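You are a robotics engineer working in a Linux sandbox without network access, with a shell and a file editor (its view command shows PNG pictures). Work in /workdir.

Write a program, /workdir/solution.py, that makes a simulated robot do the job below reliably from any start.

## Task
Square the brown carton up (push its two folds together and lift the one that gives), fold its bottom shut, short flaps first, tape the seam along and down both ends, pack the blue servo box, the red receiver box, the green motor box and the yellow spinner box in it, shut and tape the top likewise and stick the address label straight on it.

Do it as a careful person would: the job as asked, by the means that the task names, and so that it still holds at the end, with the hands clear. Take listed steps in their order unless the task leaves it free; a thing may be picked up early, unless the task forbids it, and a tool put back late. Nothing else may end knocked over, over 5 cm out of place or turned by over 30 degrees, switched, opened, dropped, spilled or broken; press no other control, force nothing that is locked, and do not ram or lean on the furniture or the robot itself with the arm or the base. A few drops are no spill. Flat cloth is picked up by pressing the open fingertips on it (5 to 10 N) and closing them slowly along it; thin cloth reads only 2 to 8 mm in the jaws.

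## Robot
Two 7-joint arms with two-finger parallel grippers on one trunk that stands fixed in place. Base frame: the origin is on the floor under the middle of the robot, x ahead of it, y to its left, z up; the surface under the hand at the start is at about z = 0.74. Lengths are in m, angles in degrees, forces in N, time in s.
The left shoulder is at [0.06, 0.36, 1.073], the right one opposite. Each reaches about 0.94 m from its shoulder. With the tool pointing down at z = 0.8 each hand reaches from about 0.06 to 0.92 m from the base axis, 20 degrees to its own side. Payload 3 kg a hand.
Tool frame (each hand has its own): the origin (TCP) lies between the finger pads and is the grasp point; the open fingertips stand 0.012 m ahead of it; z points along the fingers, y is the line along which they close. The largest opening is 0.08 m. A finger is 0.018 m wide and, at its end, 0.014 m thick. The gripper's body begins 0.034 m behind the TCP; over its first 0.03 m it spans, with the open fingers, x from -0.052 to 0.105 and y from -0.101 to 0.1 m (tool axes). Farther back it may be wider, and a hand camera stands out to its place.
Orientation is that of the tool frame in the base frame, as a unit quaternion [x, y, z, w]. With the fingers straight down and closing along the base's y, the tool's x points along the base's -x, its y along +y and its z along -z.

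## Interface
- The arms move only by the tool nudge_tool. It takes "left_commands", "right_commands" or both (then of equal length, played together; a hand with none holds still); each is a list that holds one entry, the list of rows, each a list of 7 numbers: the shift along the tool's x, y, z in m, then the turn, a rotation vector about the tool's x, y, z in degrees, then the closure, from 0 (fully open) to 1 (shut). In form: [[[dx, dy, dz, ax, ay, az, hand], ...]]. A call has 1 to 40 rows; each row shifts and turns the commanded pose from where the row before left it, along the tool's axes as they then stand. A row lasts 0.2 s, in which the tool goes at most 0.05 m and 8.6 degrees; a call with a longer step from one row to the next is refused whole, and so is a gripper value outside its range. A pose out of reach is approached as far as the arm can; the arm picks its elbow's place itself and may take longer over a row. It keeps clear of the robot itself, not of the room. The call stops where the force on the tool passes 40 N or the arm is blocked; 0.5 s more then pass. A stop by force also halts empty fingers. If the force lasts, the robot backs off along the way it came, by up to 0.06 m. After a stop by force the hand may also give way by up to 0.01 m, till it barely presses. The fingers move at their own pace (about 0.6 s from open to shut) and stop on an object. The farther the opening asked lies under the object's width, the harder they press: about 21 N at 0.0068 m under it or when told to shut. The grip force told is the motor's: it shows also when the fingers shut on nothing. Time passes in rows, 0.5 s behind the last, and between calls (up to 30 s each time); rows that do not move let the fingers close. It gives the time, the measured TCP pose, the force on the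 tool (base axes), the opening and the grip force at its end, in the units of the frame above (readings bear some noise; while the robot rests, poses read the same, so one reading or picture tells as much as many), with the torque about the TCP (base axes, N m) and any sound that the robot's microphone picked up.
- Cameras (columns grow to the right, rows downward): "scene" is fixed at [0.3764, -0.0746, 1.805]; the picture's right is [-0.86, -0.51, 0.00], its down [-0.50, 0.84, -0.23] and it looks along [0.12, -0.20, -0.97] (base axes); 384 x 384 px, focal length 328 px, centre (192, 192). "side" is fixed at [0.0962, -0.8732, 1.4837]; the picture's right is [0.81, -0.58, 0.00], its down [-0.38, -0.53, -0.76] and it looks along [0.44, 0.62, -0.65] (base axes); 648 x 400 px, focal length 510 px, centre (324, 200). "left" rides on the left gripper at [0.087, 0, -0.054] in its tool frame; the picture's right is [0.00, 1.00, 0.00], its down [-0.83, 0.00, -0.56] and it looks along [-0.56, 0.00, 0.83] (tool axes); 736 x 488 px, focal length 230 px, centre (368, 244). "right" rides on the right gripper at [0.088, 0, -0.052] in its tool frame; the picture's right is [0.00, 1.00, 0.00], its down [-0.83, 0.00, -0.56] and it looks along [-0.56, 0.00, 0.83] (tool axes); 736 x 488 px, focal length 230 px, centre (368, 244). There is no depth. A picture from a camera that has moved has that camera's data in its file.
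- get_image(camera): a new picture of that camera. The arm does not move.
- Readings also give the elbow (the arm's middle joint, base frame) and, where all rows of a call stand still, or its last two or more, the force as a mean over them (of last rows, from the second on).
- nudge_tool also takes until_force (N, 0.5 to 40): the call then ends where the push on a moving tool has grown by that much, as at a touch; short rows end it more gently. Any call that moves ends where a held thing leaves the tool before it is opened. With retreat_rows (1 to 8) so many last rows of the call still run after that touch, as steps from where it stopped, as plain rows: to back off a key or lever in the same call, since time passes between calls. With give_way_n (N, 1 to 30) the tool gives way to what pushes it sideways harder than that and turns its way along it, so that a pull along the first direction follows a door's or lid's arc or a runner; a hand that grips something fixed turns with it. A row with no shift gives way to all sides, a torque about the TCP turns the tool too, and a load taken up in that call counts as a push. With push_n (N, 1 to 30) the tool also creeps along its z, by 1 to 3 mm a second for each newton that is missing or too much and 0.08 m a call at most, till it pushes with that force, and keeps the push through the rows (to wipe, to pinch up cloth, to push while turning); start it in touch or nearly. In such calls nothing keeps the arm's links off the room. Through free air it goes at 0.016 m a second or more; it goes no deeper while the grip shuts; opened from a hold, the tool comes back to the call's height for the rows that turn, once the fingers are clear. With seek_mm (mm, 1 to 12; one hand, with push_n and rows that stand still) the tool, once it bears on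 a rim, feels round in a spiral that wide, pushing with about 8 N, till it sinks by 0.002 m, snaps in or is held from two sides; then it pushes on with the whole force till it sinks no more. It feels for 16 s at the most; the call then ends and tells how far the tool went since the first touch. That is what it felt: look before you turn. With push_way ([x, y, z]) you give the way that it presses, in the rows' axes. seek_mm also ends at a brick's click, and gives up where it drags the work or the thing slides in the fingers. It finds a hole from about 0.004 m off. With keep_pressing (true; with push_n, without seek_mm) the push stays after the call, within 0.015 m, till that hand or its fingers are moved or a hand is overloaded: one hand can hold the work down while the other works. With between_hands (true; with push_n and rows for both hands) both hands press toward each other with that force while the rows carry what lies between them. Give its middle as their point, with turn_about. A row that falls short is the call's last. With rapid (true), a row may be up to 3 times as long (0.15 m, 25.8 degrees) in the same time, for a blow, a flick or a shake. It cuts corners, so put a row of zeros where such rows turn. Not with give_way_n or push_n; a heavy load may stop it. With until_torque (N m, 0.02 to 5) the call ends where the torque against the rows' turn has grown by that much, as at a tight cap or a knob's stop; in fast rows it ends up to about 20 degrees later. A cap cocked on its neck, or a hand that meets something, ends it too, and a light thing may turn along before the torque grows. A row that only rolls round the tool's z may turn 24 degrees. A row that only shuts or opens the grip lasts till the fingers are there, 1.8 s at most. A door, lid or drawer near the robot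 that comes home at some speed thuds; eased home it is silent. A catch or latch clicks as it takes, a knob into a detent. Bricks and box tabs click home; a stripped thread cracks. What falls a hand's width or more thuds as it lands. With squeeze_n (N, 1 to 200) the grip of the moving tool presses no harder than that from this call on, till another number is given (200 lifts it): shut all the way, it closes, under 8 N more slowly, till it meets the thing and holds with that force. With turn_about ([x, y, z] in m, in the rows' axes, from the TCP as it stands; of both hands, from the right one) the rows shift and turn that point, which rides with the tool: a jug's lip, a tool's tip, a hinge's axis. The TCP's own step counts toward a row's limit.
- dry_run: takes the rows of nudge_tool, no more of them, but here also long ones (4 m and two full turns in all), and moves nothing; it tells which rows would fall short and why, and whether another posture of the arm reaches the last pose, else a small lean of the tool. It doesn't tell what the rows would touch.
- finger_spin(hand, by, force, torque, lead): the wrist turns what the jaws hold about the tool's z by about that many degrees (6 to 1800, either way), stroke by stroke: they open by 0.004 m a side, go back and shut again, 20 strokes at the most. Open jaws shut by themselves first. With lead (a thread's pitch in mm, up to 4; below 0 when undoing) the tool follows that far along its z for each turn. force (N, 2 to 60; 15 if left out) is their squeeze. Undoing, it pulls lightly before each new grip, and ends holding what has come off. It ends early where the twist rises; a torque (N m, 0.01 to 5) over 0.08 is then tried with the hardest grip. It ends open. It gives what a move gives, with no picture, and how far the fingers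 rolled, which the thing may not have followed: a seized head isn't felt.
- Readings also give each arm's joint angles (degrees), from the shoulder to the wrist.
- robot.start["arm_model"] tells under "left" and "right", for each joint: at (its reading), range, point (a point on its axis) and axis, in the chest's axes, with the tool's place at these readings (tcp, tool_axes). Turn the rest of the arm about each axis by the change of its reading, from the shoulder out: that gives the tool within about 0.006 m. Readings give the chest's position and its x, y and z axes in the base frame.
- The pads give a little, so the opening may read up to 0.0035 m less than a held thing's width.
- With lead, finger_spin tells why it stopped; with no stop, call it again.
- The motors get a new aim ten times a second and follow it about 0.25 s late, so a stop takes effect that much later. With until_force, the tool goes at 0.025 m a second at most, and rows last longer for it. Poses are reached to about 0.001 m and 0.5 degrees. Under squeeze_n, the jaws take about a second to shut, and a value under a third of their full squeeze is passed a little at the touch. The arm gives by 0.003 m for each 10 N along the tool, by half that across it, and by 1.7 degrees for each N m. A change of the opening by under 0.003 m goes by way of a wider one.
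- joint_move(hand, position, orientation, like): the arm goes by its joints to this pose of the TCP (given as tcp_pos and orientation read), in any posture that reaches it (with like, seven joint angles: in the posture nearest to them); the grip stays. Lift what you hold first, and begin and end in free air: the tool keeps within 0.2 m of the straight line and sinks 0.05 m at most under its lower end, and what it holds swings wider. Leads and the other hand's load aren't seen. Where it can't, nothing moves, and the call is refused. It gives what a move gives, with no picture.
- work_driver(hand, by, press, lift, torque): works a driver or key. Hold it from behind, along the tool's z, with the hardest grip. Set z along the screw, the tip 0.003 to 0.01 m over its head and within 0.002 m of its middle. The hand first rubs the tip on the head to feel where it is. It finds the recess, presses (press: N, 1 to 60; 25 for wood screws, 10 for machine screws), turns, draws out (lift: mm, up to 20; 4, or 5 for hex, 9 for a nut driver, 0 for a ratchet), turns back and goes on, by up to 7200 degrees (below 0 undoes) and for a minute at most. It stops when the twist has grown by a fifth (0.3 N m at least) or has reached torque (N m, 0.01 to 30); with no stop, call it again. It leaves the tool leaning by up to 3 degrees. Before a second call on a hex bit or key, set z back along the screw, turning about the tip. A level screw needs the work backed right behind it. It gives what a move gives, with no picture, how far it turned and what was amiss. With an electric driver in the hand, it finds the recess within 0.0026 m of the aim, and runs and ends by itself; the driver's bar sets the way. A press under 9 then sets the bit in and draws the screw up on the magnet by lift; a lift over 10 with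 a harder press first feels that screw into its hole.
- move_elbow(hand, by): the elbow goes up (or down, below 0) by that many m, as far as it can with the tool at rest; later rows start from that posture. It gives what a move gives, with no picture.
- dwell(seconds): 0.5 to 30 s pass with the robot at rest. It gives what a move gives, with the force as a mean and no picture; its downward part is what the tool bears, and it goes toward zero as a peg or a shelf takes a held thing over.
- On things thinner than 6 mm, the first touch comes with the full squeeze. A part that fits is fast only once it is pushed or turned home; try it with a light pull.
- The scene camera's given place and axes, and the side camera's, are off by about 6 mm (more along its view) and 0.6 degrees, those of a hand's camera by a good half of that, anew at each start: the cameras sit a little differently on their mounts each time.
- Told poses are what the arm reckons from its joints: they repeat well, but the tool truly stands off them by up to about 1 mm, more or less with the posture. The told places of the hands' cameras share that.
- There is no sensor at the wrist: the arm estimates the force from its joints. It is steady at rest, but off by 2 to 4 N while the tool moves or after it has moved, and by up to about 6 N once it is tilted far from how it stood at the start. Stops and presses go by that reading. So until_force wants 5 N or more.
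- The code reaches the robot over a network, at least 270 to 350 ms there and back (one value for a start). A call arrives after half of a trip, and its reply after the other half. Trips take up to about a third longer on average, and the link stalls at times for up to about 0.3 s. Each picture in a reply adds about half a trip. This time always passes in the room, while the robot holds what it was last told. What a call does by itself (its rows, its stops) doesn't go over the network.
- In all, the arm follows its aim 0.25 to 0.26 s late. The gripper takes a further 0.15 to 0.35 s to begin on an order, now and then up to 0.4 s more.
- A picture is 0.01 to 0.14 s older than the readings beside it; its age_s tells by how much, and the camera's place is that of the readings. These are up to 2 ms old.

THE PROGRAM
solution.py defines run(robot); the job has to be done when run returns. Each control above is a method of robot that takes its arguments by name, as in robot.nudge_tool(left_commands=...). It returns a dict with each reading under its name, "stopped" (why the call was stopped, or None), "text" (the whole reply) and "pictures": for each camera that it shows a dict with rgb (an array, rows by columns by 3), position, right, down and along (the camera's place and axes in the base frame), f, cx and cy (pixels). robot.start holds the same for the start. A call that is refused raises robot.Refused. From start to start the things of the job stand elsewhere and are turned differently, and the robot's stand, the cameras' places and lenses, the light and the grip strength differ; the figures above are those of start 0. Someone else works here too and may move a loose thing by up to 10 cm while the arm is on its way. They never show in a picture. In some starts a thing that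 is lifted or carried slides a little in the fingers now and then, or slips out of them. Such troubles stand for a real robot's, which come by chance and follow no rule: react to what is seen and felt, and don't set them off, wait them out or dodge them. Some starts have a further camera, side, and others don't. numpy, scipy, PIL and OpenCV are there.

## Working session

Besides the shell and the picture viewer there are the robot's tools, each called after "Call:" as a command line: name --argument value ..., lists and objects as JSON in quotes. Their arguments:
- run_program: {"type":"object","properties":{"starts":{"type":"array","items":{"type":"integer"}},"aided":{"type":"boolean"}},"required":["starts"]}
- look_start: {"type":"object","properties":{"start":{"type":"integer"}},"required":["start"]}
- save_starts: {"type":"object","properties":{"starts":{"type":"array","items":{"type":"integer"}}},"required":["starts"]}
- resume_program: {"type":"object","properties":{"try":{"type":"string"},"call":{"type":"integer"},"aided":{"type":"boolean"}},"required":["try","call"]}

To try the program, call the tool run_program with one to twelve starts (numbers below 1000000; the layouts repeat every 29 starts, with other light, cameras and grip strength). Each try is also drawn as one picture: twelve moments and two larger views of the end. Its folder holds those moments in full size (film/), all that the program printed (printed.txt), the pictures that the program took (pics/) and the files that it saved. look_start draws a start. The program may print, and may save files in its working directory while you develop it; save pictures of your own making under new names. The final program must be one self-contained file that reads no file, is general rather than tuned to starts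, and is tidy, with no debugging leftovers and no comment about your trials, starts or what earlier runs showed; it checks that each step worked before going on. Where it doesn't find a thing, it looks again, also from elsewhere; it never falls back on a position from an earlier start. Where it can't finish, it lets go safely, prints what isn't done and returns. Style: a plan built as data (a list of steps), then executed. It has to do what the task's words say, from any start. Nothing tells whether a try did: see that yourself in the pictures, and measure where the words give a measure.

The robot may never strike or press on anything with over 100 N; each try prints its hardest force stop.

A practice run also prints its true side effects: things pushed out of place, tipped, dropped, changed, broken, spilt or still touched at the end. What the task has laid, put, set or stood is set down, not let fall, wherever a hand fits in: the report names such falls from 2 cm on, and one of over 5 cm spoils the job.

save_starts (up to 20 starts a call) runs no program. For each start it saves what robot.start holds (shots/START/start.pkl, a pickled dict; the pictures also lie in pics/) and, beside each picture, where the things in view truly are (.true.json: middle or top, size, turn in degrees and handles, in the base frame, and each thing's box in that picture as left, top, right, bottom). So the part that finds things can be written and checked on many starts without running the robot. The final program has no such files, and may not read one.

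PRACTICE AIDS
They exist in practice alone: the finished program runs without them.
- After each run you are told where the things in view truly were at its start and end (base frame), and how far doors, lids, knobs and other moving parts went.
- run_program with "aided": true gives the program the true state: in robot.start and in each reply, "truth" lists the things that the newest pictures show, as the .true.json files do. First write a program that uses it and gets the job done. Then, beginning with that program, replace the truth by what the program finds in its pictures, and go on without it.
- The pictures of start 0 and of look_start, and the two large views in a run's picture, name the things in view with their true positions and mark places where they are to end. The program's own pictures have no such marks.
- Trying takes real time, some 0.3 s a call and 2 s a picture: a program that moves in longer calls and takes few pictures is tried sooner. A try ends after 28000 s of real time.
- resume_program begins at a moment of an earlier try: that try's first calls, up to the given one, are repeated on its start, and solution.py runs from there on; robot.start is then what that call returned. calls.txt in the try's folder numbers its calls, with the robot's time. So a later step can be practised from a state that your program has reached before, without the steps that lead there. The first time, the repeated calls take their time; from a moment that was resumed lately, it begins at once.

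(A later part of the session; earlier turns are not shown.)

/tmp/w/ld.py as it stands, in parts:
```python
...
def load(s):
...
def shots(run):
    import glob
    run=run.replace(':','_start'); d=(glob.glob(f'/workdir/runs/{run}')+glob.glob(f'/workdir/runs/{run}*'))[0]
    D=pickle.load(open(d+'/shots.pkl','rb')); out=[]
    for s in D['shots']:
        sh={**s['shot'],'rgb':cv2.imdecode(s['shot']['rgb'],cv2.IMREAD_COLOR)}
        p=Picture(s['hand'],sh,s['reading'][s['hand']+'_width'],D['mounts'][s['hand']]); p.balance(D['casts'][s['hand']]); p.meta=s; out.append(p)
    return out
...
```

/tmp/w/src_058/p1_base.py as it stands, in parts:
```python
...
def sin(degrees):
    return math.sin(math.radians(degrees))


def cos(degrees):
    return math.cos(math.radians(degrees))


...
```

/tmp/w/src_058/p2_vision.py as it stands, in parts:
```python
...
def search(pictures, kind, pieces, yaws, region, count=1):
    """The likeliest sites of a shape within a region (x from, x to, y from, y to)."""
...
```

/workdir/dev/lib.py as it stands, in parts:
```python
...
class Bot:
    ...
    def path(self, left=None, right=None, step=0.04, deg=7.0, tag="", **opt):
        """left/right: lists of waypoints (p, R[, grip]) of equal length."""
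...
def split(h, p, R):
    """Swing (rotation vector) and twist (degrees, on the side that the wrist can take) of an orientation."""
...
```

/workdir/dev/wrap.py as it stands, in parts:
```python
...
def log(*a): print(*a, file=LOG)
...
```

```bash
cd /workdir; cat > /tmp/w/sq.py <<'E'
import re,sys,glob,numpy as np
for d in sorted(sum((glob.glob(f'/workdir/runs/{a}*') for a in sys.argv[1:]),[])):
    C=None;A=0;on=False;out=[];F0=None
    for l in open(d+'/log.txt'):
        if l.startswith('==== 3'): on=True;out=[];C0=None;k=0
        elif l.startswith('====') and on:
            on=False; print(d[14:],*out)
        m=re.search(r'C\[(\S+) y(\S+) t(\S+)\]',l)
        if m: C=np.array(m[1].split(','),float); yaw=np.radians(float(m[2])+90)
        m=re.search(r'Lw=(\d+)',l)
        if m: A=int(m[1])
        m=re.match(r'\[(\d+)\] nudge square_up:(\d+) .*?\|R (\S+) F(\S+) w',l)
        if on and m and C is not None:
            p=np.array(m[3].split(','),float);F=np.array(m[4].split(','),float);k+=1
            if k==2: F0=F
            if k<2: continue
            ey=np.array([-np.sin(yaw),np.cos(yaw),0])
            if C0 is None: C0=C.copy(); out.append(f'yaw{np.degrees(yaw):.0f}')
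            if A>95 or k==3: out.append(f"| b{(C-C0)@ey:.0f} z{C[2]-742:.0f} a{A} f{(p-C)@ey+107+150*np.cos(np.radians(A)):.0f},{p[2]-748-150*np.sin(np.radians(A)):.0f} F{(F-F0)@ey:.0f},{F[2]-F0[2]:.0f}")
        if on and 'SEE' in l: out.append('=> '+l.split()[3])
E
python3 /tmp/w/sq.py 056 057 058
```

```text
056_start8 yaw-4 | b1 z0 a8 f-6,1 F-15,0 | b-35 z4 a105 f-7,12 F-2,1 | b-39 z0 a109 f-3,11 F2,12 | b-46 z0 a131 f-0,12 F5,5 | b-46 z0 a135 f-1,12 F3,4 => a88 => y-0.0
057_start12 yaw-5 | b0 z0 a8 f-6,2 F-18,1 | b-38 z5 a106 f-8,13 F-3,-1 | b-43 z2 a112 f-9,9 F-2,3 | b-13 z0 a121 f-15,-6 F0,0 | b1 z0 a126 f-22,-13 F-0,1 => a77
057_start12 yaw-5 | b-7 z0 a83 f-10,3 F-1,-1 | b-38 z0 a105 f-4,11 F-3,-1 | b-50 z0 a112 f-0,11 F1,5 | b-50 z0 a132 f-1,12 F-0,0 | b-48 z0 a135 f-1,12 F-0,2 => a91
057_start14 yaw1 | b-2 z0 a8 f-6,1 F-20,0 | b-36 z0 a103 f-4,10 F-3,1 | b-42 z1 a109 f-2,11 F2,14 | b-50 z0 a132 f-1,13 F1,3 | b-49 z0 a135 f-1,13 F2,0 => a89
057_start19 yaw0 | b-3 z0 a8 f-6,2 F-18,2 | b-42 z5 a106 f-6,12 F-3,2 | b-47 z2 a112 f-9,9 F0,4 | b-17 z0 a121 f-14,-7 F2,1 | b-3 z0 a126 f-22,-14 F1,3 => a78
057_start19 yaw0 | b-21 z0 a91 f-8,4 F-2,-2 | b-40 z0 a105 f-4,11 F-3,0 | b-51 z0 a112 f-0,11 F3,8 | b-52 z0 a132 f-0,12 F1,3 | b-48 z0 a135 f-1,12 F2,3 => a90
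057_start4 yaw2 | b1 z4 a2 f-6,18 F-22,0 | b-34 z0 a104 f-5,11 F-4,0 | b-43 z1 a111 f-4,12 F-1,9 | b-45 z0 a131 f-1,12 F1,3 | b-46 z0 a135 f-1,12 F1,0 => a89
057_start8 yaw-5 | b1 z0 a8 f-7,2 F-18,2 | b-34 z0 a104 f-5,10 F-3,0 | b-40 z0 a109 f-1,11 F1,12 | b-46 z0 a131 f-0,11 F1,5 | b-45 z0 a135 f-1,12 F-0,4 => a88
058_start12 yaw-11 | b1 z0 a8 f-7,1 F-20,3 | b-37 z5 a106 f-7,12 F-3,1 | b-39 z2 a108 f-6,8 F-2,2 | b-44 z3 a113 f-9,9 F-2,4 | b-45 z2 a113 f-9,7 F-2,4 | b-45 z2 a113 f-10,4 F-2,3 | b-16 z0 a122 f-17,-9 F-2,0 | b-7 z0 a128 f-23,-15 F-2,2 => a80
058_start12 yaw-10 | b0 z0 a80 f-30,2 F1,-2
058_start12 yaw-10 | b-19 z0 a91 f-8,5 F-2,1 | b-38 z0 a105 f-5,11 F-3,1 | b-42 z0 a107 f-2,12 F0,8 | b-46 z0 a111 f-2,12 F1,10 | b-49 z0 a131 f-0,12 F1,3 | b-48 z0 a135 f-1,12 F1,3 => a91
058_start17 yaw1 | b-0 z0 a8 f-6,2 F-20,1 | b-35 z4 a105 f-8,12 F-4,2 | b-37 z0 a106 f-3,11 F-1,10 | b-42 z1 a110 f-3,11 F-1,12 | b-49 z0 a132 f-1,13 F1,3 | b-47 z0 a135 f-1,12 F3,4 => a89
058_start22 yaw-10 | b0 z0 a8 f-7,2 F-21,2 | b-37 z5 a105 f-6,10 F-4,0 | b-37 z2 a108 f-9,8 F-2,2 | b-41 z2 a111 f-9,8 F-2,5 | b-44 z2 a113 f-11,6 F-2,3 | b-44 z2 a112 f-10,2 F-2,3 | b-22 z0 a123 f-15,-8 F-2,0 | b-9 z0 a129 f-25,-14 F1,1 => a81
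058_start22 yaw-10 | b-21 z0 a91 f-7,5 F-1,-1 | b-39 z1 a104 f-3,11 F1,-1 | b-43 z0 a107 f-0,11 F2,6 | b-45 z0 a110 f-2,11 F4,13 | b-51 z0 a132 f-0,12 F2,0 | b-49 z0 a135 f-1,13 F3,2 => a90
058_start25 yaw1 | b0 z0 a8 f-6,1 F-16,1 | b-34 z0 a103 f-4,10 F-3,0 | b-37 z0 a106 f-2,11 F1,8 | b-42 z1 a110 f-2,11 F2,11 | b-48 z0 a131 f1,11 F2,2 | b-47 z0 a135 f-1,12 F1,1 => a89
058_start27 yaw-9 | b0 z0 a8 f-6,1 F-21,2 | b-38 z5 a106 f-7,11 F-3,0 | b-39 z1 a108 f-7,8 F-0,4 | b-45 z2 a112 f-8,8 F-1,4 | b-46 z2 a113 f-9,7 F1,6 | b-49 z2 a114 f-10,4 F1,4 | b-17 z0 a122 f-17,-10 F0,2 | b-9 z0 a129 f-24,-14 F-0,2 => a81
058_start27 yaw-10 | b-19 z0 a90 f-8,6 F-3,0 | b-37 z1 a104 f-4,10 F-4,0 | b-41 z0 a106 f-0,10 F-1,8 | b-47 z0 a111 f-1,10 F2,11 | b-51 z0 a131 f1,11 F-0,4 | b-48 z0 a135 f-0,12 F1,6 => a92
058_start3 yaw0 | b0 z0 a8 f-5,1 F-18,0 | b-34 z2 a105 f-8,11 F-3,0 | b-36 z0 a105 f0,11 F-1,13 | b-39 z0 a109 f-3,11 F-1,15 | b-48 z0 a132 f-1,13 F1,2 | b-49 z0 a135 f-0,12 F1,0 => a88
```

```bash
cd /workdir; W=260 Q=1 T=1 /tmp/w/l 058:12 149 158;  W=260 Q=1 T=1 /tmp/w/l 058:12 186 191; grep -n "STOCK" runs/058_start12/log.txt | cut -c1-260 | head -4; sed -n 150,158p runs/058_start12/calls.txt | cut -c1-250
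```

```text
[150] square_up:1544 t359 |L 585,-179,856 F-2,1,0 w0.0 q8,56,43,89,-16,33,-56 |R 534,-469,998 F-1,0,1 w0.0 q-18,-5,8,136,-15,50,-80
   FIT card 563,-306 -8.9 q0.55 d 0,-0 1.0
[153] square_up:1546 t362 |L 585,-178,764 F-1,2,0 w0.0 q12,66,39,84,-18,28,-58 |R 534,-468,907 F-1,0,1 w0.0 q-18,6,8,139,-22,37,-73
[154] square_up:1548 t364 |L 584,-181,756 F-2,1,-1 w8.3 q12,67,38,83,-18,28,-58 |R 534,-466,898 F-1,1,-1 w0.0 q-18,7,8,139,-22,36,-72 STOP stopped in row 7 (left hand): the force on the tool passed its limit at 40 N (the readings are from after the stop)
   TROUBLE Trouble('stopped in row 7 (left hand): the force on the tool passed its limit at 40 N (the readings are from after the stop); the commanded pose is no
   peak 3 
==== 99 find the things again after call 154 cpu 45
[155] dwell let_go:1882 t366 |L 584,-181,756 F-2,2,-1 w0.0 q12,67,38,83,-18,28,-58 |R 534,-466,898 F-1,0,-0 w0.0 q-18,7,8,139,-22,36,-72
[156] draw_off:1874 t368 |L 584,-181,756 F-2,1,-1 w12.0 q12,67,38,83,-18,28,-58
[157] draw_off:1876 t369 |L 587,-170,792 F-1,1,-1 w12.0 q9,62,40,87,-17,29,-58
[158] draw_off:1874 t371 |R 534,-466,898 F-1,1,-0 w12.0 q-18,7,8,139,-22,36,-72
[186] square_up:1544 t447 |L 586,-180,857 F-3,3,-0 w0.0 q8,57,44,88,-17,33,-56 |R 533,-470,999 F-1,-1,1 w0.0 q-18,-5,9,136,-14,50,-80
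   FIT card 562,-306 -8.8 q0.55 d -1,1 1.6
[189] square_up:1546 t450 |L 586,-179,764 F-2,2,-1 w0.0 q11,67,39,83,-19,28,-58 |R 534,-470,907 F-0,1,0 w0.0 q-19,6,8,139,-21,37,-74
[190] square_up:1548 t455 |L 584,-193,756 F-0,3,-1 w0.0 q14,69,39,80,-19,28,-58 |R 539,-436,903 F-1,-1,1 w0.0 q-16,6,9,139,-21,38,-70 ## C[559,-325,742 y-101 t0] Bw=89 Lw=91 Rw=91 
[191] square_up:1550 t457 |L 584,-193,755 F-1,3,-3 w0.0 q14,69,39,80,-19,28,-58 |R 543,-415,904 F-1,-2,1 w0.0 q-15,6,10,138,-21,39,-67 ## C[555,-343,742 y-101 t0] Bw=75 Lw=105 Rw=105 
6:   STOCK front 0.446 mat -0.032 leaflet 0.896 carton 672,-369,-24 gun 825,-735,14 1 feeder 841,-206,28 blue 576,-90,75 h28 z740 red 502,-121,179 h24 z740 green 593,-179,239 h40 z740 yellow 527,-272,75 h40 z740
90:   STOCK front 0.446 mat -0.032 leaflet 0.896 carton 563,-304,-10 gun 825,-734,14 1 feeder 841,-206,28 blue 712,-89,278 h28 z740 red 727,-161,95 h24 z740 green 492,-726,91 h40 z740 yellow 798,-637,1 h40 z740
134:   STOCK front 0.446 mat -0.032 leaflet 0.896 carton 562,-306,-10 gun 825,-734,14 1 feeder 841,-206,28 blue 711,-89,99 h28 z740 red 727,-162,93 h24 z740 green 492,-726,269 h40 z740 yellow 799,-638,2 h36 z740
167:   STOCK front 0.446 mat -0.032 leaflet 0.896 carton 563,-306,-10 gun 825,-734,14 1 feeder 841,-206,28 blue 711,-89,278 h28 z740 red 727,-162,94 h24 z740 green 491,-726,267 h40 z740 yellow 797,-638,5 h40 z740
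150 358.9 s nudge_tool
151 359.3 s get_image
152 359.9 s get_image
153 362.0 s nudge_tool
154 364.1 s nudge_tool
155 366.0 s dwell
156 367.5 s nudge_tool
157 369.1 s nudge_tool
158 370.9 s nudge_tool
```

```bash
cd /workdir; W=240 Q=1 /tmp/w/l 058:12 538 558 | grep -v "^   "; W=240 Q=1 /tmp/w/l 058:25 379 389; W=240 Q=1 /tmp/w/l 058:17 402 433; for s in 4 8 14 19; do grep -E "take_label|stick_label" runs/057_start$s/log.txt | grep "|R" | sed -E 's/\|L[^|]*//; s/##.*//' | awk -v s=$s '{print s,$1,$3,$6,$9}' | tail -12 | awk 'NR%2==1'; done
```

```text
[539] shift_carton:1648 t1335 |L 452,98,1033 F-1,2,-0 w0.0 q25,-15,4,144,35,43,50 |R 615,-373,952 F-0,1,-0 w0.0 q-24,18,17,113,21,66,-60
[540] shift_carton:1648 t1340 |L 554,-153,964 F-3,3,-2 w0.0 q31,27,13,106,72,31,72 |R 555,-435,965 F-0,2,-1 w0.0 q-27,12,3,123,46,76,42
[543] shift_carton:1650 t1344 |L 554,-194,813 F-3,4,-2 w0.0 q29,50,18,93,98,33,40 |R 555,-393,813 F-1,2,1 w0.0 q-29,34,8,120,55,71,28
[544] shift_carton:1651 t1347 |L 555,-200,816 F-3,12,-4 w0.0 q29,51,18,92,97,32,41 |R 556,-387,817 F0,-7,-3 w0.0 q-28,34,8,120,55,70,28 ## C[558,-217,795 y0 t90] 
[545] shift_carton:1652 t1350 |L 530,-207,816 F-2,11,-4 w0.0 q30,50,18,94,94,35,41 |R 514,-393,817 F-0,-5,-4 w0.0 q-31,28,8,130,60,67,24 ## C[532,-224,795 y-5 t90] 
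[546] shift_carton:1653 t1352 |L 529,-201,813 F-2,4,-4 w0.0 q29,50,18,95,94,35,40 |R 512,-399,813 F-0,2,-1 w0.0 q-31,29,7,129,59,68,23 ## C[531,-223,792 y-5 t90] 
[547] shift_carton:1654 t1355 |L 532,-159,966 F-3,3,-2 w0.0 q35,26,10,107,63,33,78 |R 509,-442,966 F-0,2,-2 w0.0 q-29,3,4,134,45,69,43
[548] see_carton:1386 t1363 |L 476,-189,986 F0,1,0 w79.7 q43,24,10,102,-1,43,-15 |R 566,-412,986 F-2,-1,1 w79.7 q-20,3,11,128,11,56,-127
[551] take_label:1812 t1369 |L 350,351,1101 F-0,0,-0 w79.7 q12,-51,-9,157,-7,74,9
[552] joint take_label:1812 t1371 |L 350,350,1100 F0,0,-0 w79.7 q1,-50,1,157,1,73,1 |R 566,-412,986 F-1,-0,-0 w79.7 q-20,2,11,128,11,56,-127
[553] take_label:1812 t1376 |R 450,-620,1101 F-1,0,-0 w79.7 q-40,-15,6,130,2,64,-35
[554] joint take_label:1812 t1377 |L 350,350,1100 F1,1,-1 w79.7 q1,-50,1,157,1,73,1 |R 451,-620,1100 F-1,1,-1 w79.7 q-33,-15,-0,130,-0,64,-34
[555] joint take_label:1814 t1384 |L 350,350,1100 F0,1,-0 w79.7 q1,-50,1,157,1,73,1 |R 551,-400,1100 F-1,0,1 w79.7 q-115,70,107,147,-71,37,-82
[556] take_label:1816 t1387 |R 769,-245,913 F-1,-0,1 w32.1 q-55,72,70,104,-102,25,-56
[558] take_label:1819 t1390 |R 771,-241,838 F-1,-0,0 w32.1 q-51,79,64,99,-112,22,-51 STOP stopped in row 5 (right hand): the arm was blocked (forearm on something outside) ## 
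==== 99 find the things again after call 558 cpu 70
[380] take_label:1812 t921 |L 350,351,1100 F2,-0,0 w80.0 q13,-51,-9,157,-7,74,9
[381] joint take_label:1812 t923 |L 350,350,1100 F3,-0,0 w80.0 q1,-50,1,157,1,73,1 |R 674,-323,937 F1,-1,-1 w79.9 q-26,38,35,89,-15,81,-159
[382] take_label:1812 t930 |R 450,-621,1101 F2,1,1 w79.9 q-50,-15,15,130,4,64,-37
[383] joint take_label:1812 t931 |L 350,350,1099 F1,1,-0 w80.0 q1,-50,1,157,1,73,1 |R 450,-620,1100 F1,1,1 w79.9 q-33,-15,-0,130,-0,64,-34
[384] joint take_label:1814 t937 |L 350,350,1100 F1,0,0 w80.0 q1,-50,1,157,1,73,1 |R 550,-400,1100 F1,1,3 w79.9 q-115,72,108,148,-84,41,-64
[385] take_label:1816 t941 |R 798,-155,914 F0,2,4 w32.4 q-42,77,74,96,-116,39,-35
   FIT paper 877,-128 18.0 q1.00 d 1,2 0.3
[387] take_label:1819 t943 |R 804,-149,834 F1,1,3 w32.4 q-38,83,68,89,-123,34,-32 ## C[556,-228,792 y0 t90] 
[388] take_label:1820 t945 |R 825,-144,835 F-11,-2,19 w32.1 q-33,82,65,83,-118,31,-34 ## C[574,-216,792 y-3 t90] 
[389] take_label:1821 t947 |R 830,-142,836 F1,2,2 w0.0 q-32,82,65,82,-118,31,-34 STOP stopped in row 1 (right hand): the arm was blocked (forearm on something outside) ## C[581,-214,792 y-3 t90] lab[903,-121,777 y-72 t0] 
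   TROUBLE Trouble('stopped in row 1 (right hand): the arm was blocked (forearm on something outside)')
   peak 22 
==== 99 find the things again after call 389 cpu 27
[403] shift_carton:1648 t992 |L 448,92,1032 F-1,2,0 w0.0 q24,-14,6,144,35,44,49 |R 602,-386,950 F1,1,-0 w0.0 q-27,16,18,116,22,64,-61
[404] shift_carton:1648 t997 |L 551,-164,964 F0,2,-1 w0.0 q30,28,14,104,69,32,73 |R 540,-446,965 F1,4,1 w0.0 q-30,10,4,126,46,75,42
   FIT card 546,-305 0.3 q0.60 d 1,1 2.3
[407] shift_carton:1650 t1000 |L 549,-206,811 F-1,1,-2 w0.0 q28,52,20,91,93,32,42 |R 542,-404,812 F1,3,1 w0.0 q-32,33,9,122,56,70,26
[408] shift_carton:1651 t1002 |L 551,-212,815 F-0,10,-3 w0.0 q28,52,20,90,93,32,43 |R 541,-399,816 F-1,-4,-1 w0.0 q-31,32,9,123,56,69,27 ## C[550,-228,796 y-1 t90] 
[409] shift_carton:1652 t1004 |L 562,-226,815 F-0,8,-3 w0.0 q30,54,20,86,93,30,45 |R 560,-413,817 F-1,-3,-0 w0.0 q-31,35,8,118,53,72,28 ## C[561,-243,795 y2 t89] 
[410] shift_carton:1653 t1006 |L 561,-221,812 F-0,0,-2 w0.0 q29,54,20,87,94,30,43 |R 560,-418,813 F-0,4,1 w0.0 q-32,36,8,117,53,72,28 ## C[561,-242,792 y2 t90] 
[411] shift_carton:1654 t1009 |L 560,-178,965 F-0,2,-2 w0.0 q36,30,9,101,61,30,84 |R 560,-460,966 F0,2,1 w0.0 q-29,12,4,121,41,73,44
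[412] see_carton:1386 t1017 |L 516,-208,984 F-0,2,-0 w79.8 q42,31,10,91,-2,47,-16 |R 604,-430,984 F-1,-1,-1 w80.1 q-26,10,17,120,8,58,-126
   SEE 560,-320 y-0.4 a86,87,87,88 sk-2 q0.58 err -0.1,-1.4 y-2.4 true 90,90,90,90 BAD
[415] take_label:1812 t1024 |L 348,350,1099 F-0,0,-1 w79.8 q12,-51,-8,157,-6,74,8
[416] joint take_label:1812 t1025 |L 350,350,1100 F-1,0,-1 w79.8 q1,-50,1,157,1,73,1 |R 604,-430,984 F-1,1,-1 w80.1 q-26,10,17,120,8,58,-126
[417] take_label:1812 t1030 |R 451,-620,1100 F2,-0,-1 w80.1 q-44,-15,9,130,3,65,-36
[418] joint take_label:1812 t1032 |L 350,350,1100 F-1,1,0 w79.8 q1,-50,1,157,1,73,1 |R 450,-620,1100 F1,-1,1 w80.1 q-36,-15,2,130,1,64,-34
[419] joint take_label:1814 t1037 |L 350,350,1100 F-0,1,0 w79.8 q1,-50,1,157,1,73,1 |R 550,-400,1100 F-1,3,-1 w80.1 q-114,73,109,148,-89,46,-54
[420] take_label:1816 t1041 |R 668,-183,913 F1,5,-0 w31.6 q-60,73,79,126,-127,49,-16
   FIT paper 749,-166 11.9 q0.99 d 1,1 0.1
[422] take_label:1819 t1043 |R 673,-182,829 F2,4,-2 w31.6 q-56,78,71,121,-138,47,-11
[423] take_label:1820 t1045 |R 698,-177,826 F0,3,-1 w31.6 q-53,80,70,116,-137,46,-14
[424] take_label:1821 t1047 |R 699,-177,832 F2,3,10 w4.5 q-53,80,71,116,-138,46,-13 ## 
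[425] take_label:1822 t1048 |R 694,-177,843 F2,4,-4 w0.3 q-54,79,72,117,-135,47,-14 ## 
[426] take_label:1823 t1052 |R 688,-179,923 F-1,4,-2 w0.3 q-58,73,80,122,-125,49,-18 ## 
[427] get_i take_label:1824 ## 
   FIT paper 749,-166 11.9 q0.00 d 0,0 0.0
   peak 10 
==== 20 stick the label on after call 427 cpu 31
[428] stick_label:1832 t1057 |R 544,-285,1032 F0,3,0 w0.3 q-96,67,105,154,-118,57,-10 ## 
[429] get_i confirm_carton:1397 ## 
   FIT card 561,-320 1.8 q0.68 d 2,1 2.3
[430] stick_label:1834 t1059 |R 544,-285,972 F1,5,-0 w0.3 q-93,67,95,155,-129,56,-4 ## 
[431] stick_label:1835 t1064 |L 653,-152,1073 F1,2,-2 w79.8 q33,61,15,24,0,94,-84 <left hand out of reach, approached as far as the arm can: row 22 (row 22: the arm is stretched; short by 0.018 m and 0.0 degrees)> ## 
[432] stick_label:1835 t1068 |L 653,-152,1074 F-1,0,-0 w79.8 q32,59,17,28,-1,92,-83 <left hand out of reach, approached as far as the arm can: row 12 (row 12: the arm is stretched; short by 0.018 m and 0.0 degrees)>
[433] stick_label:1835 t1072 |L 653,-151,1074 F-1,1,0 w79.8 q34,64,16,20,0,96,-83 <left hand out of reach, approached as far as the arm can: row 12 (row 12: the arm is stretched; short by 0.018 m and 0.0 degrees)> ## 
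   TROUBLE OutOfReach('left hand out of reach, approached as far as the arm can: row 12 (row 12: the arm is stretched; short by 0.018 m and 0.0 degrees)')
   peak 6 
==== 99 find the things again after call 433 cpu 31
4 [509] take_label:1725 691,-166,829 q30,43,-1,116,49,-29,-112
4 [511] take_label:1727 714,-167,835 q31,45,-3,112,50,-27,-112
4 [513] take_label:1730 705,-167,923 q52,35,-26,116,65,-12,-120
4 [517] stick_label:1738 532,-281,972 q116,42,-93,149,135,20,-183
4 [522] stick_label:1744 492,-282,870 q113,63,-75,155,154,34,-178
4 [524] stick_label:1746 457,-283,929 q128,46,-94,160,124,22,-165
8 [658] take_label:1725 688,-197,830 q136,-58,-122,117,-133,37,10
8 [660] take_label:1727 711,-194,832 q138,-59,-123,112,-132,36,8
8 [662] take_label:1730 703,-196,924 q132,-48,-115,117,-117,33,-0
8 [666] stick_label:1738 538,-283,974 q81,-31,-76,151,-123,34,22
8 [671] stick_label:1744 499,-279,871 q101,-34,-98,156,-143,46,38
8 [673] stick_label:1746 465,-276,931 q74,-32,-71,161,-115,34,17
14 [483] take_label:1729 695,-132,844 q61,48,-43,121,-10,-18,-38
14 [486] stick_label:1736 531,-273,1033 q137,22,-129,164,-18,-20,-55
14 [489] stick_label:1739 530,-272,967 q101,19,-88,164,-4,-33,-63
14 [515] stick_label:1738 532,-272,972 q119,83,-88,154,126,46,-143
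14 [520] stick_label:1744 492,-272,869 q122,83,-70,156,148,39,-150
14 [522] stick_label:1746 458,-271,929 q130,72,-87,163,118,41,-140
19 [416] stick_label:1738 540,-268,972 q101,17,-87,163,-1,-32,-67
19 [440] stick_label:1736 539,-268,1034 q162,12,-139,161,34,-22,-101
19 [443] stick_label:1739 539,-268,964 q97,20,-84,163,-4,-33,-62
19 [455] stick_label:1738 540,-269,974 q116,53,-90,148,129,23,-165
19 [460] stick_label:1744 501,-268,872 q113,64,-74,152,152,30,-171
19 [462] stick_label:1746 466,-268,930 q126,44,-91,158,122,18,-160
```

```bash
cd /workdir; for d in runs/05[6-8]_*; do echo "$(basename $d) gun-lifts $(grep -c 'nudge take_gun' $d/log.txt) picks $(grep -cE 'nudge pick:.* w(2[5-9]|[3-7])[0-9.]* ' $d/log.txt) lost: $(grep -E 'left the tool|thud' $d/log.txt | grep -v TROUBLE | awk '{printf "%s%s ", $1,$3}')"; done; grep -h "" start0/pics/000_scene.true.json 2>/dev/null | head -0; ls shots | head -40 | tr '\n' ' '
```

```text
056_start12 gun-lifts 0 picks 13 lost: 
056_start14 gun-lifts 0 picks 6 lost: [29]pick:1135 
056_start19 gun-lifts 0 picks 8 lost: 
056_start22 gun-lifts 0 picks 3 lost: 
056_start25 gun-lifts 0 picks 10 lost: 
056_start3 gun-lifts 0 picks 17 lost: 
056_start4 gun-lifts 0 picks 13 lost: 
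056_start8 gun-lifts 14 picks 30 lost: [316]tape:1407 
057_start12 gun-lifts 0 picks 12 lost: 
057_start14 gun-lifts 6 picks 15 lost: 
057_start19 gun-lifts 4 picks 18 lost: 
057_start25 gun-lifts 0 picks 7 lost: 
057_start4 gun-lifts 6 picks 21 lost: 
057_start8 gun-lifts 10 picks 20 lost: 
058_start12 gun-lifts 4 picks 24 lost: 
058_start17 gun-lifts 4 picks 21 lost: 
058_start22 gun-lifts 8 picks 15 lost: [191]tape:1790 [593]return_gun:1760 
058_start25 gun-lifts 4 picks 17 lost: 
058_start27 gun-lifts 10 picks 6 lost: 
058_start3 gun-lifts 4 picks 22 lost: [377]tape:1790 [379]tape:1791 
0 1 10 11 12 13 14 15 16 17 18 19 2 20 21 22 23 24 25 26 27 28 3 4 5 6 7 8 9 
```

```bash
cd /workdir; cat /tmp/w/m2.py; grep -nE "get_i" runs/058_start3/log.txt | sed -n '1,3p' >/dev/null; python3 - <<'E'
import sys; sys.path.insert(0,'/tmp/w')
import pickle
for r,a,b in (('058_start3',386,406),('058_start22',633,660)):
    S=pickle.load(open(f'/workdir/runs/{r}/shots.pkl','rb'))['shots']
    for s in S:
        if a<=s['n']<=b:
            g=[t for t in s['truth'] or [] if 'gun' in t['name']]
            print(r,s['n'],s['hand'],s['who'],g and {k:v for k,v in g[0].items() if k!='name'})
E
```

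```text
import sys,pickle,glob,cv2,numpy as np
# m2.py cols scale run:start:n[:x0,y0,x1,y1] ...
cols=int(sys.argv[1]); sc=float(sys.argv[2]); ims=[]; C={}
for a in sys.argv[3:]:
    r,s,n,*crop=a.split(':'); d=glob.glob(f'/workdir/runs/{r}_start{s}')+glob.glob(f'/workdir/runs/{r}_start{s}_*'); d=d[0]
    if d not in C: C[d]=pickle.load(open(d+'/shots.pkl','rb'))
    x=next(x for x in C[d]['shots'] if x['n']==int(n)); im=cv2.imdecode(x['shot']['rgb'],cv2.IMREAD_COLOR)[...,::-1].copy()
    if crop: x0,y0,x1,y1=map(int,crop[0].split(',')); im=im[y0:y1,x0:x1]
    im=cv2.resize(im,None,fx=sc,fy=sc,interpolation=cv2.INTER_AREA if sc<1 else cv2.INTER_CUBIC)
    cv2.putText(im,f'{s}:{n}',(5,18),0,0.6,(255,0,255),2); ims.append(im)
while len(ims)%cols: ims.append(ims[0]*0)
cv2.imwrite('/tmp/w/o.png',np.vstack([np.hstack(ims[i:i+cols]) for i in range(0,len(ims),cols)]))
058_start3 389 left see_carton:1386 []
058_start3 390 right see_carton:1386 []
058_start3 392 left take_stock:1352 []
058_start3 393 right take_stock:1352 []
058_start3 395 left take_stock:1352 []
058_start3 396 right take_stock:1352 []
058_start3 398 left take_stock:1352 []
058_start3 399 right take_stock:1352 []
058_start3 401 left take_stock:1352 []
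058_start3 402 right take_stock:1352 []
058_start3 404 right look_over:1334 {'centre': [0.867, -0.248, 0.789], 'size': [0.307, 0.125, 0.058], 'yaw': -139.0, 'tilt': 90, 'foot_top_z': [0.676, 0.903], 'handles': [[0.937, -0.186, 0.772]]}
058_start3 406 right look_over:1334 {'centre': [0.867, -0.248, 0.789], 'size': [0.307, 0.125, 0.058], 'yaw': -139.0, 'tilt': 90, 'foot_top_z': [0.676, 0.903], 'handles': [[0.937, -0.186, 0.772]]}
058_start22 642 left see_carton:1386 []
058_start22 643 right see_carton:1386 []
058_start22 645 left take_stock:1352 {'centre': [0.529, -0.683, 0.789], 'size': [0.307, 0.125, 0.058], 'yaw': 131.0, 'tilt': 90, 'foot_top_z': [0.676, 0.903], 'handles': [[0.59, -0.754, 0.772]]}
058_start22 646 right take_stock:1352 {'centre': [0.529, -0.683, 0.789], 'size': [0.307, 0.125, 0.058], 'yaw': 131.0, 'tilt': 90, 'foot_top_z': [0.676, 0.903], 'handles': [[0.59, -0.754, 0.772]]}
058_start22 648 left take_stock:1352 {'centre': [0.529, -0.683, 0.789], 'size': [0.307, 0.125, 0.058], 'yaw': 131.0, 'tilt': 90, 'foot_top_z': [0.676, 0.903], 'handles': [[0.59, -0.754, 0.772]]}
058_start22 649 right take_stock:1352 {'centre': [0.529, -0.683, 0.789], 'size': [0.307, 0.125, 0.058], 'yaw': 131.0, 'tilt': 90, 'foot_top_z': [0.676, 0.903], 'handles': [[0.59, -0.754, 0.772]]}
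058_start22 651 left take_stock:1352 {'centre': [0.529, -0.683, 0.789], 'size': [0.307, 0.125, 0.058], 'yaw': 131.0, 'tilt': 90, 'foot_top_z': [0.676, 0.903], 'handles': [[0.59, -0.754, 0.772]]}
058_start22 652 right take_stock:1352 {'centre': [0.529, -0.683, 0.789], 'size': [0.307, 0.125, 0.058], 'yaw': 131.0, 'tilt': 90, 'foot_top_z': [0.676, 0.903], 'handles': [[0.59, -0.754, 0.772]]}
058_start22 654 left take_stock:1352 {'centre': [0.529, -0.683, 0.789], 'size': [0.307, 0.125, 0.058], 'yaw': 131.0, 'tilt': 90, 'foot_top_z': [0.676, 0.903], 'handles': [[0.59, -0.754, 0.772]]}
058_start22 655 right take_stock:1352 {'centre': [0.529, -0.683, 0.789], 'size': [0.307, 0.125, 0.058], 'yaw': 131.0, 'tilt': 90, 'foot_top_z': [0.676, 0.903], 'handles': [[0.59, -0.754, 0.772]]}
058_start22 657 right look_over:1334 {'centre': [0.529, -0.683, 0.789], 'size': [0.307, 0.125, 0.058], 'yaw': 131.0, 'tilt': 90, 'foot_top_z': [0.676, 0.903], 'handles': [[0.59, -0.754, 0.772]]}
058_start22 659 right look_over:1334 {'centre': [0.529, -0.683, 0.789], 'size': [0.307, 0.125, 0.058], 'yaw': 131.0, 'tilt': 90, 'foot_top_z': [0.676, 0.903], 'handles': [[0.59, -0.754, 0.772]]}
```

```bash
cd /workdir; python3 /tmp/w/m2.py 2 0.9 058:3:404 058:3:406 058:22:657 058:22:652 058:22:618 058:22:620
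```

```text
Traceback (most recent call last):
  File "/tmp/w/m2.py", line 7, in <module>
    x=next(x for x in C[d]['shots'] if x['n']==int(n)); im=cv2.imdecode(x['shot']['rgb'],cv2.IMREAD_COLOR)[...,::-1].copy()
StopIteration
```

View /tmp/w/o.png

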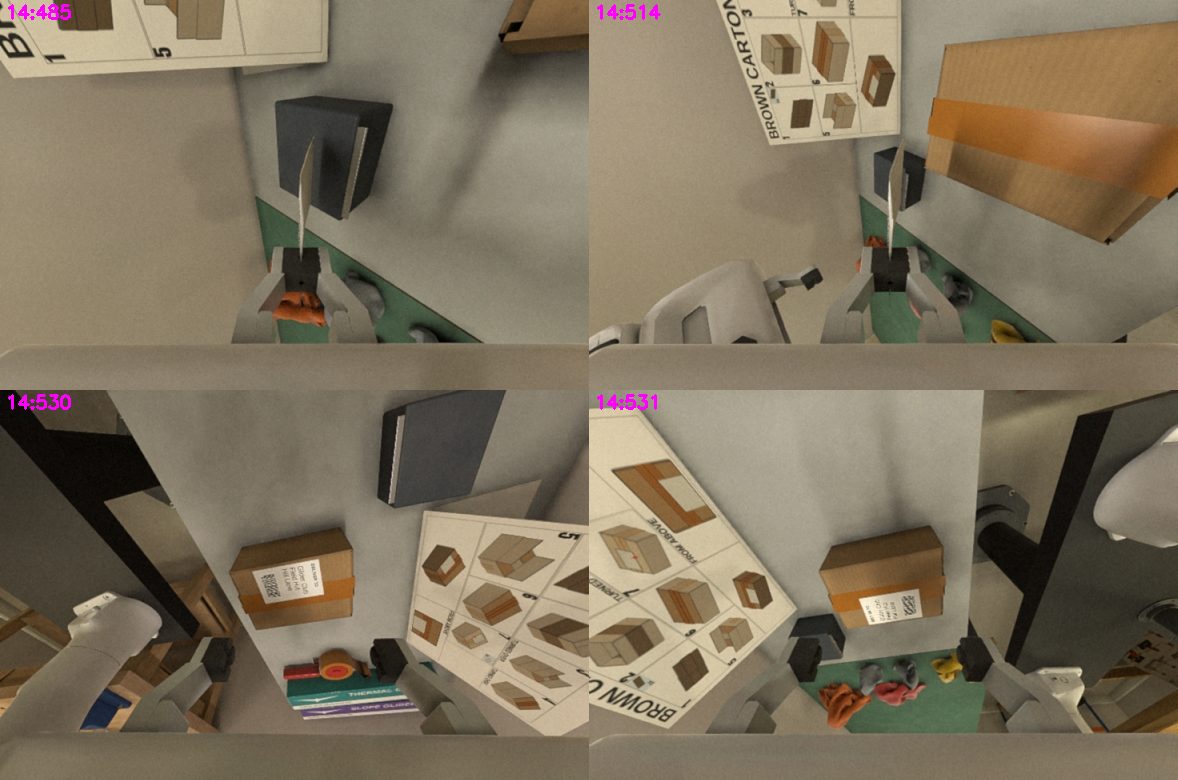

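```bash
cd /workdir; python3 /tmp/w/m2.py 2 0.9 058:3:404 058:3:406 058:22:657 058:22:652 058:22:619 058:22:626
```

```text
(no output)
```

View /tmp/w/o.png

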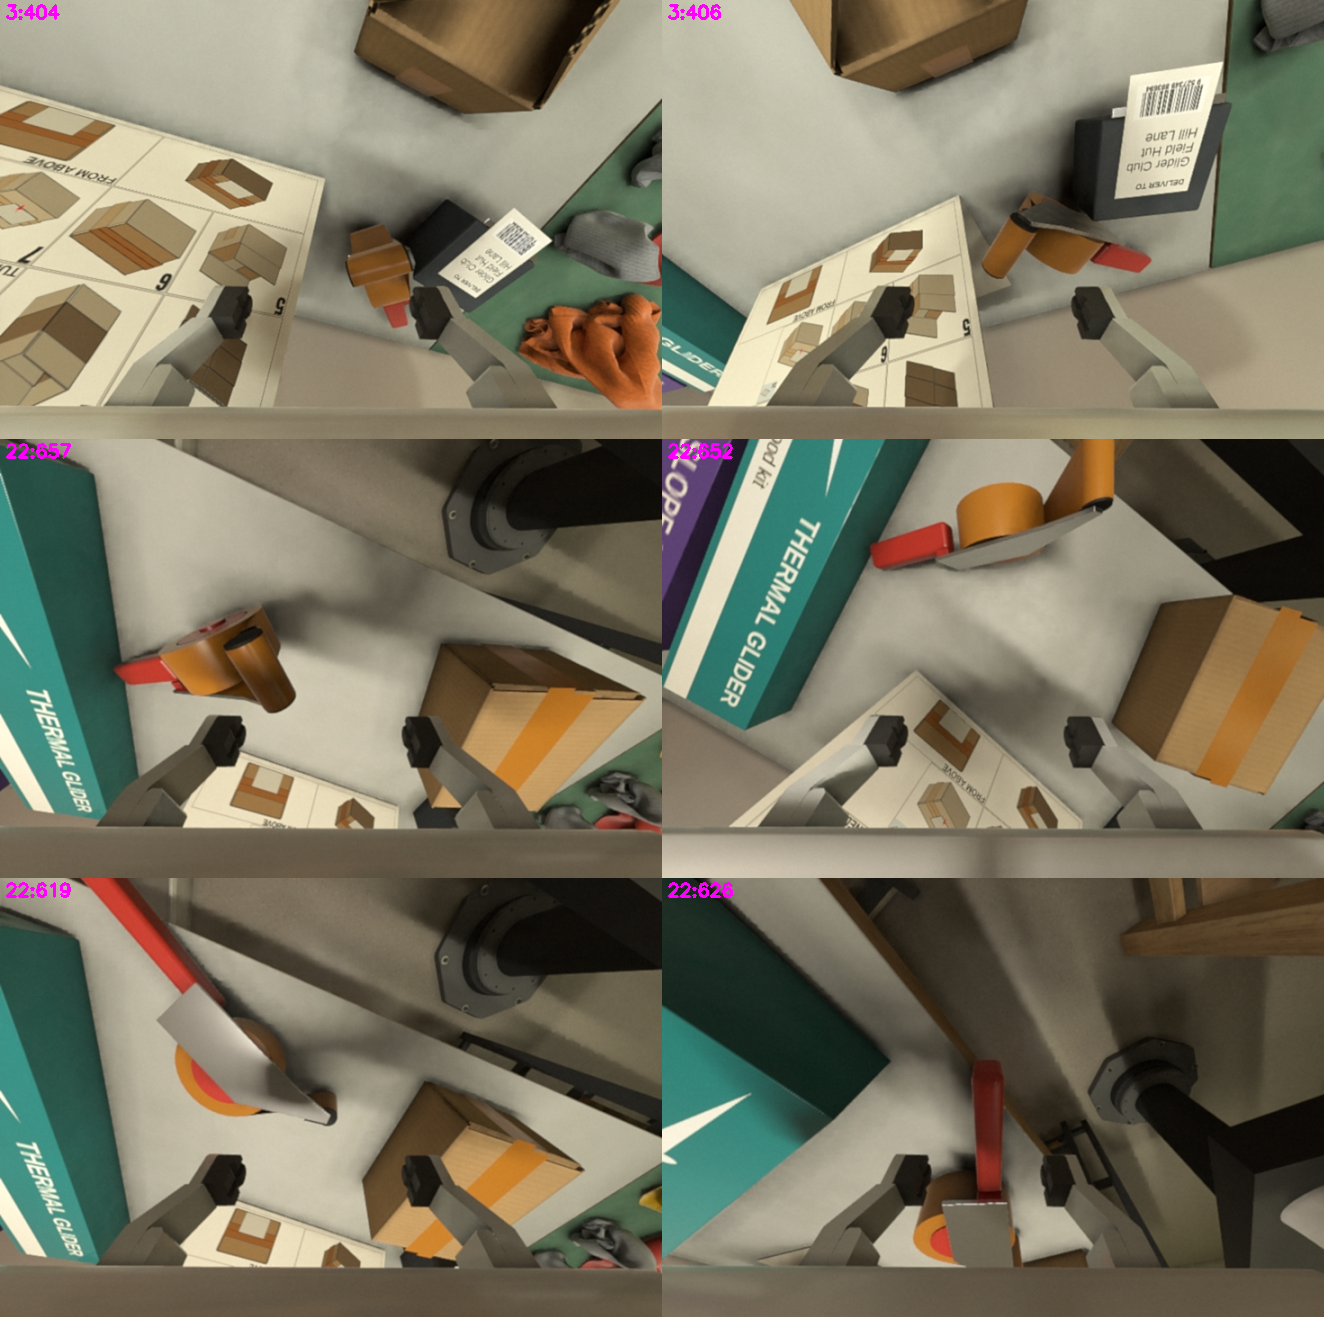

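```bash
cd /workdir; for r in 057_start14 057_start19 057_start4 058_start27; do echo $r; grep -E "nudge (grip_gun|tape|take_gun|return_gun)" runs/$r/log.txt | grep -E "\|R [^|]* w2[0-9]\.[0-9] " | sed -E 's/\|L[^|]*//; s/##.*//' | awk '{print $1,$6,$9}' | head -24 | awk 'NR==1||NR==3||NR==4||NR==5||NR==11||NR==13||NR==14||NR==15||NR==16||NR==17||NR==19||NR==21||NR==23' | paste - - - ; done; python3 - <<'E'
import pickle
S=pickle.load(open('/workdir/shots/0/start.pkl','rb'))
for j in S['arm_model']['right']['joints'] if 'joints' in S['arm_model']['right'] else [S['arm_model']['right']]: print(j)
print({k:v for k,v in S['arm_model']['right'].items() if k!='joints'})
E
ls dev
```

```text
057_start14
[144] 506,-725,777 q-3,41,-35,118,42,34,-66	[147] 506,-724,1027 q18,14,-60,116,14,58,-48	[148] 771,-320,1207 q-0,39,-23,71,98,111,81
[150] 790,-320,1027 q-2,55,-21,68,96,110,80	[165] 326,-316,1064 q1,-25,-38,164,54,98,-14	[168] 288,-317,972 q7,-6,-46,166,51,98,-56
[174] 325,-316,1149 q-2,-38,-34,161,57,102,26	[176] 326,-316,1149 q-2,-38,-34,161,57,102,26	[177] 422,-549,1150 q-4,17,-53,113,58,139,6
[178] 509,-724,1028 q11,12,-52,116,11,58,-46	[180] 508,-726,779 q-5,40,-32,118,40,32,-65	[240] 516,-727,807 q-32,31,-7,119,6,31,-42
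[242] 772,-316,1208 q-21,39,10,69,80,102,82		
057_start19
[164] 609,-723,777 q-12,47,-23,99,27,39,-54	[167] 609,-724,1027 q-6,25,-33,96,14,64,-47	[168] 772,-322,1206 q-9,38,-10,70,91,107,81
[170] 792,-322,1030 q-8,54,-10,66,89,106,81	[185] 324,-320,1062 q-12,-21,-26,163,56,103,-14	[188] 286,-319,970 q-8,-2,-30,164,51,102,-54
[190] 358,-320,1040 q-7,-8,-26,156,60,106,-7	[192] 313,-319,1040 q-11,-18,-28,164,54,102,-4	[194] 324,-320,1151 q-14,-35,-24,161,59,108,22
[196] 324,-320,1150 q-14,-35,-24,161,59,108,23	[198] 607,-723,1025 q-4,25,-35,96,16,64,-47	[200] 607,-724,777 q-11,47,-24,100,29,39,-56
[363] 607,-724,807 q7,54,-47,98,49,51,-65		
057_start4
[161] 575,-761,778 q-6,50,-35,100,40,43,-93	[164] 576,-761,1027 q4,29,-50,96,24,66,-84	[165] 772,-318,1206 q1,40,-25,70,99,112,82
[167] 792,-318,1030 q-1,55,-23,67,98,111,81	[182] 322,-315,1064 q2,-26,-39,164,54,98,-10	[185] 284,-315,972 q8,-8,-48,167,51,97,-51
[187] 356,-315,1042 q8,-14,-41,159,59,99,-3	[189] 312,-315,1043 q4,-23,-43,165,52,97,-0	[191] 323,-315,1152 q-2,-40,-34,162,56,101,27
[193] 323,-315,1152 q-2,-40,-34,162,56,101,27	[195] 575,-760,1028 q1,27,-45,97,20,65,-82	[197] 573,-759,778 q-8,49,-32,100,37,42,-91
[244] 574,-759,806 q-46,40,9,103,-9,38,-63		
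058_start27
[170] 518,-627,777 q-31,29,1,130,-1,22,-25	[173] 518,-626,1027 q-31,-0,1,126,-0,54,-26	[174] 742,-298,1207 q-24,34,15,77,77,102,79
[176] 761,-296,1026 q-21,50,13,74,72,98,79	[188] 591,-307,1120 q-30,14,13,116,74,104,44	[195] 491,-312,1120 q-33,0,10,134,71,109,33
[197] 368,-321,1110 q-36,-16,4,152,62,115,8	[199] 299,-326,1065 q-40,-19,0,162,53,114,-18	[200] 257,-328,1008 q-40,-13,-4,167,45,108,-51
[202] 260,-328,996 q-39,-10,-4,166,45,106,-52	[206] 289,-326,1037 q-38,-16,-3,163,50,111,-11	[210] 299,-325,1150 q-41,-34,-1,159,57,122,16
[212] 520,-627,1029 q-29,-0,-1,125,-0,55,-25		
{'at': [-14.35, -22.97, -0.13, 142.89, -0.05, 60.07, -14.42], 'range': [[-164.0, 164.0], [-99.0, 99.0], [-164.0, 164.0], [6.0, 174.0], [-164.0, 164.0], [-33.0, 179.0], [-209.0, 119.0]], 'point': [[0.06, -0.36, 0.0], [0.06, -0.36, 0.0], [-0.0595, -0.3294, 0.2909], [0.0141, -0.3484, 0.3231], [0.3762, -0.4418, 0.2031], [0.3762, -0.4418, 0.2031], [0.4614, -0.4637, 0.0961]], 'axis': [[0.0, 0.0, 1.0], [0.2479, 0.9688, 0.0], [-0.3781, 0.0967, 0.9207], [0.2499, 0.9683, 0.0009], [0.8393, -0.2161, -0.4988], [0.2495, 0.9684, 0.0002], [0.0002, 0.0001, -1.0]], 'slides': [False, False, False, False, False, False, False], 'tcp': [0.4615, -0.4637, -0.0039], 'tool_axes': [[-1.0, 0.0005, -0.0002], [0.0005, 1.0, 0.0001], [0.0002, 0.0001, -1.0]]}
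{'at': [-14.35, -22.97, -0.13, 142.89, -0.05, 60.07, -14.42], 'range': [[-164.0, 164.0], [-99.0, 99.0], [-164.0, 164.0], [6.0, 174.0], [-164.0, 164.0], [-33.0, 179.0], [-209.0, 119.0]], 'point': [[0.06, -0.36, 0.0], [0.06, -0.36, 0.0], [-0.0595, -0.3294, 0.2909], [0.0141, -0.3484, 0.3231], [0.3762, -0.4418, 0.2031], [0.3762, -0.4418, 0.2031], [0.4614, -0.4637, 0.0961]], 'axis': [[0.0, 0.0, 1.0], [0.2479, 0.9688, 0.0], [-0.3781, 0.0967, 0.9207], [0.2499, 0.9683, 0.0009], [0.8393, -0.2161, -0.4988], [0.2495, 0.9684, 0.0002], [0.0002, 0.0001, -1.0]], 'slides': [False, False, False, False, False, False, False], 'tcp': [0.4615, -0.4637, -0.0039], 'tool_axes': [[-1.0, 0.0005, -0.0002], [0.0005, 1.0, 0.0001], [0.0002, 0.0001, -1.0]]}
build.py
e1.py
e10.py
e11.py
e12.py
e13.py
e14.py
e15.py
e16.py
e17.py
e18.py
e19.py
e2.py
e20.py
e21.py
e22.py
e23.py
e24.py
e25.py
e3.py
e4.py
e5.py
e6.py
e7.py
e8.py
e8b.py
e9.py
exp.py
lay.py
lg
lib.py
map.py
mk.sh
mock.py
mont.py
pic.py
wrap.py
```

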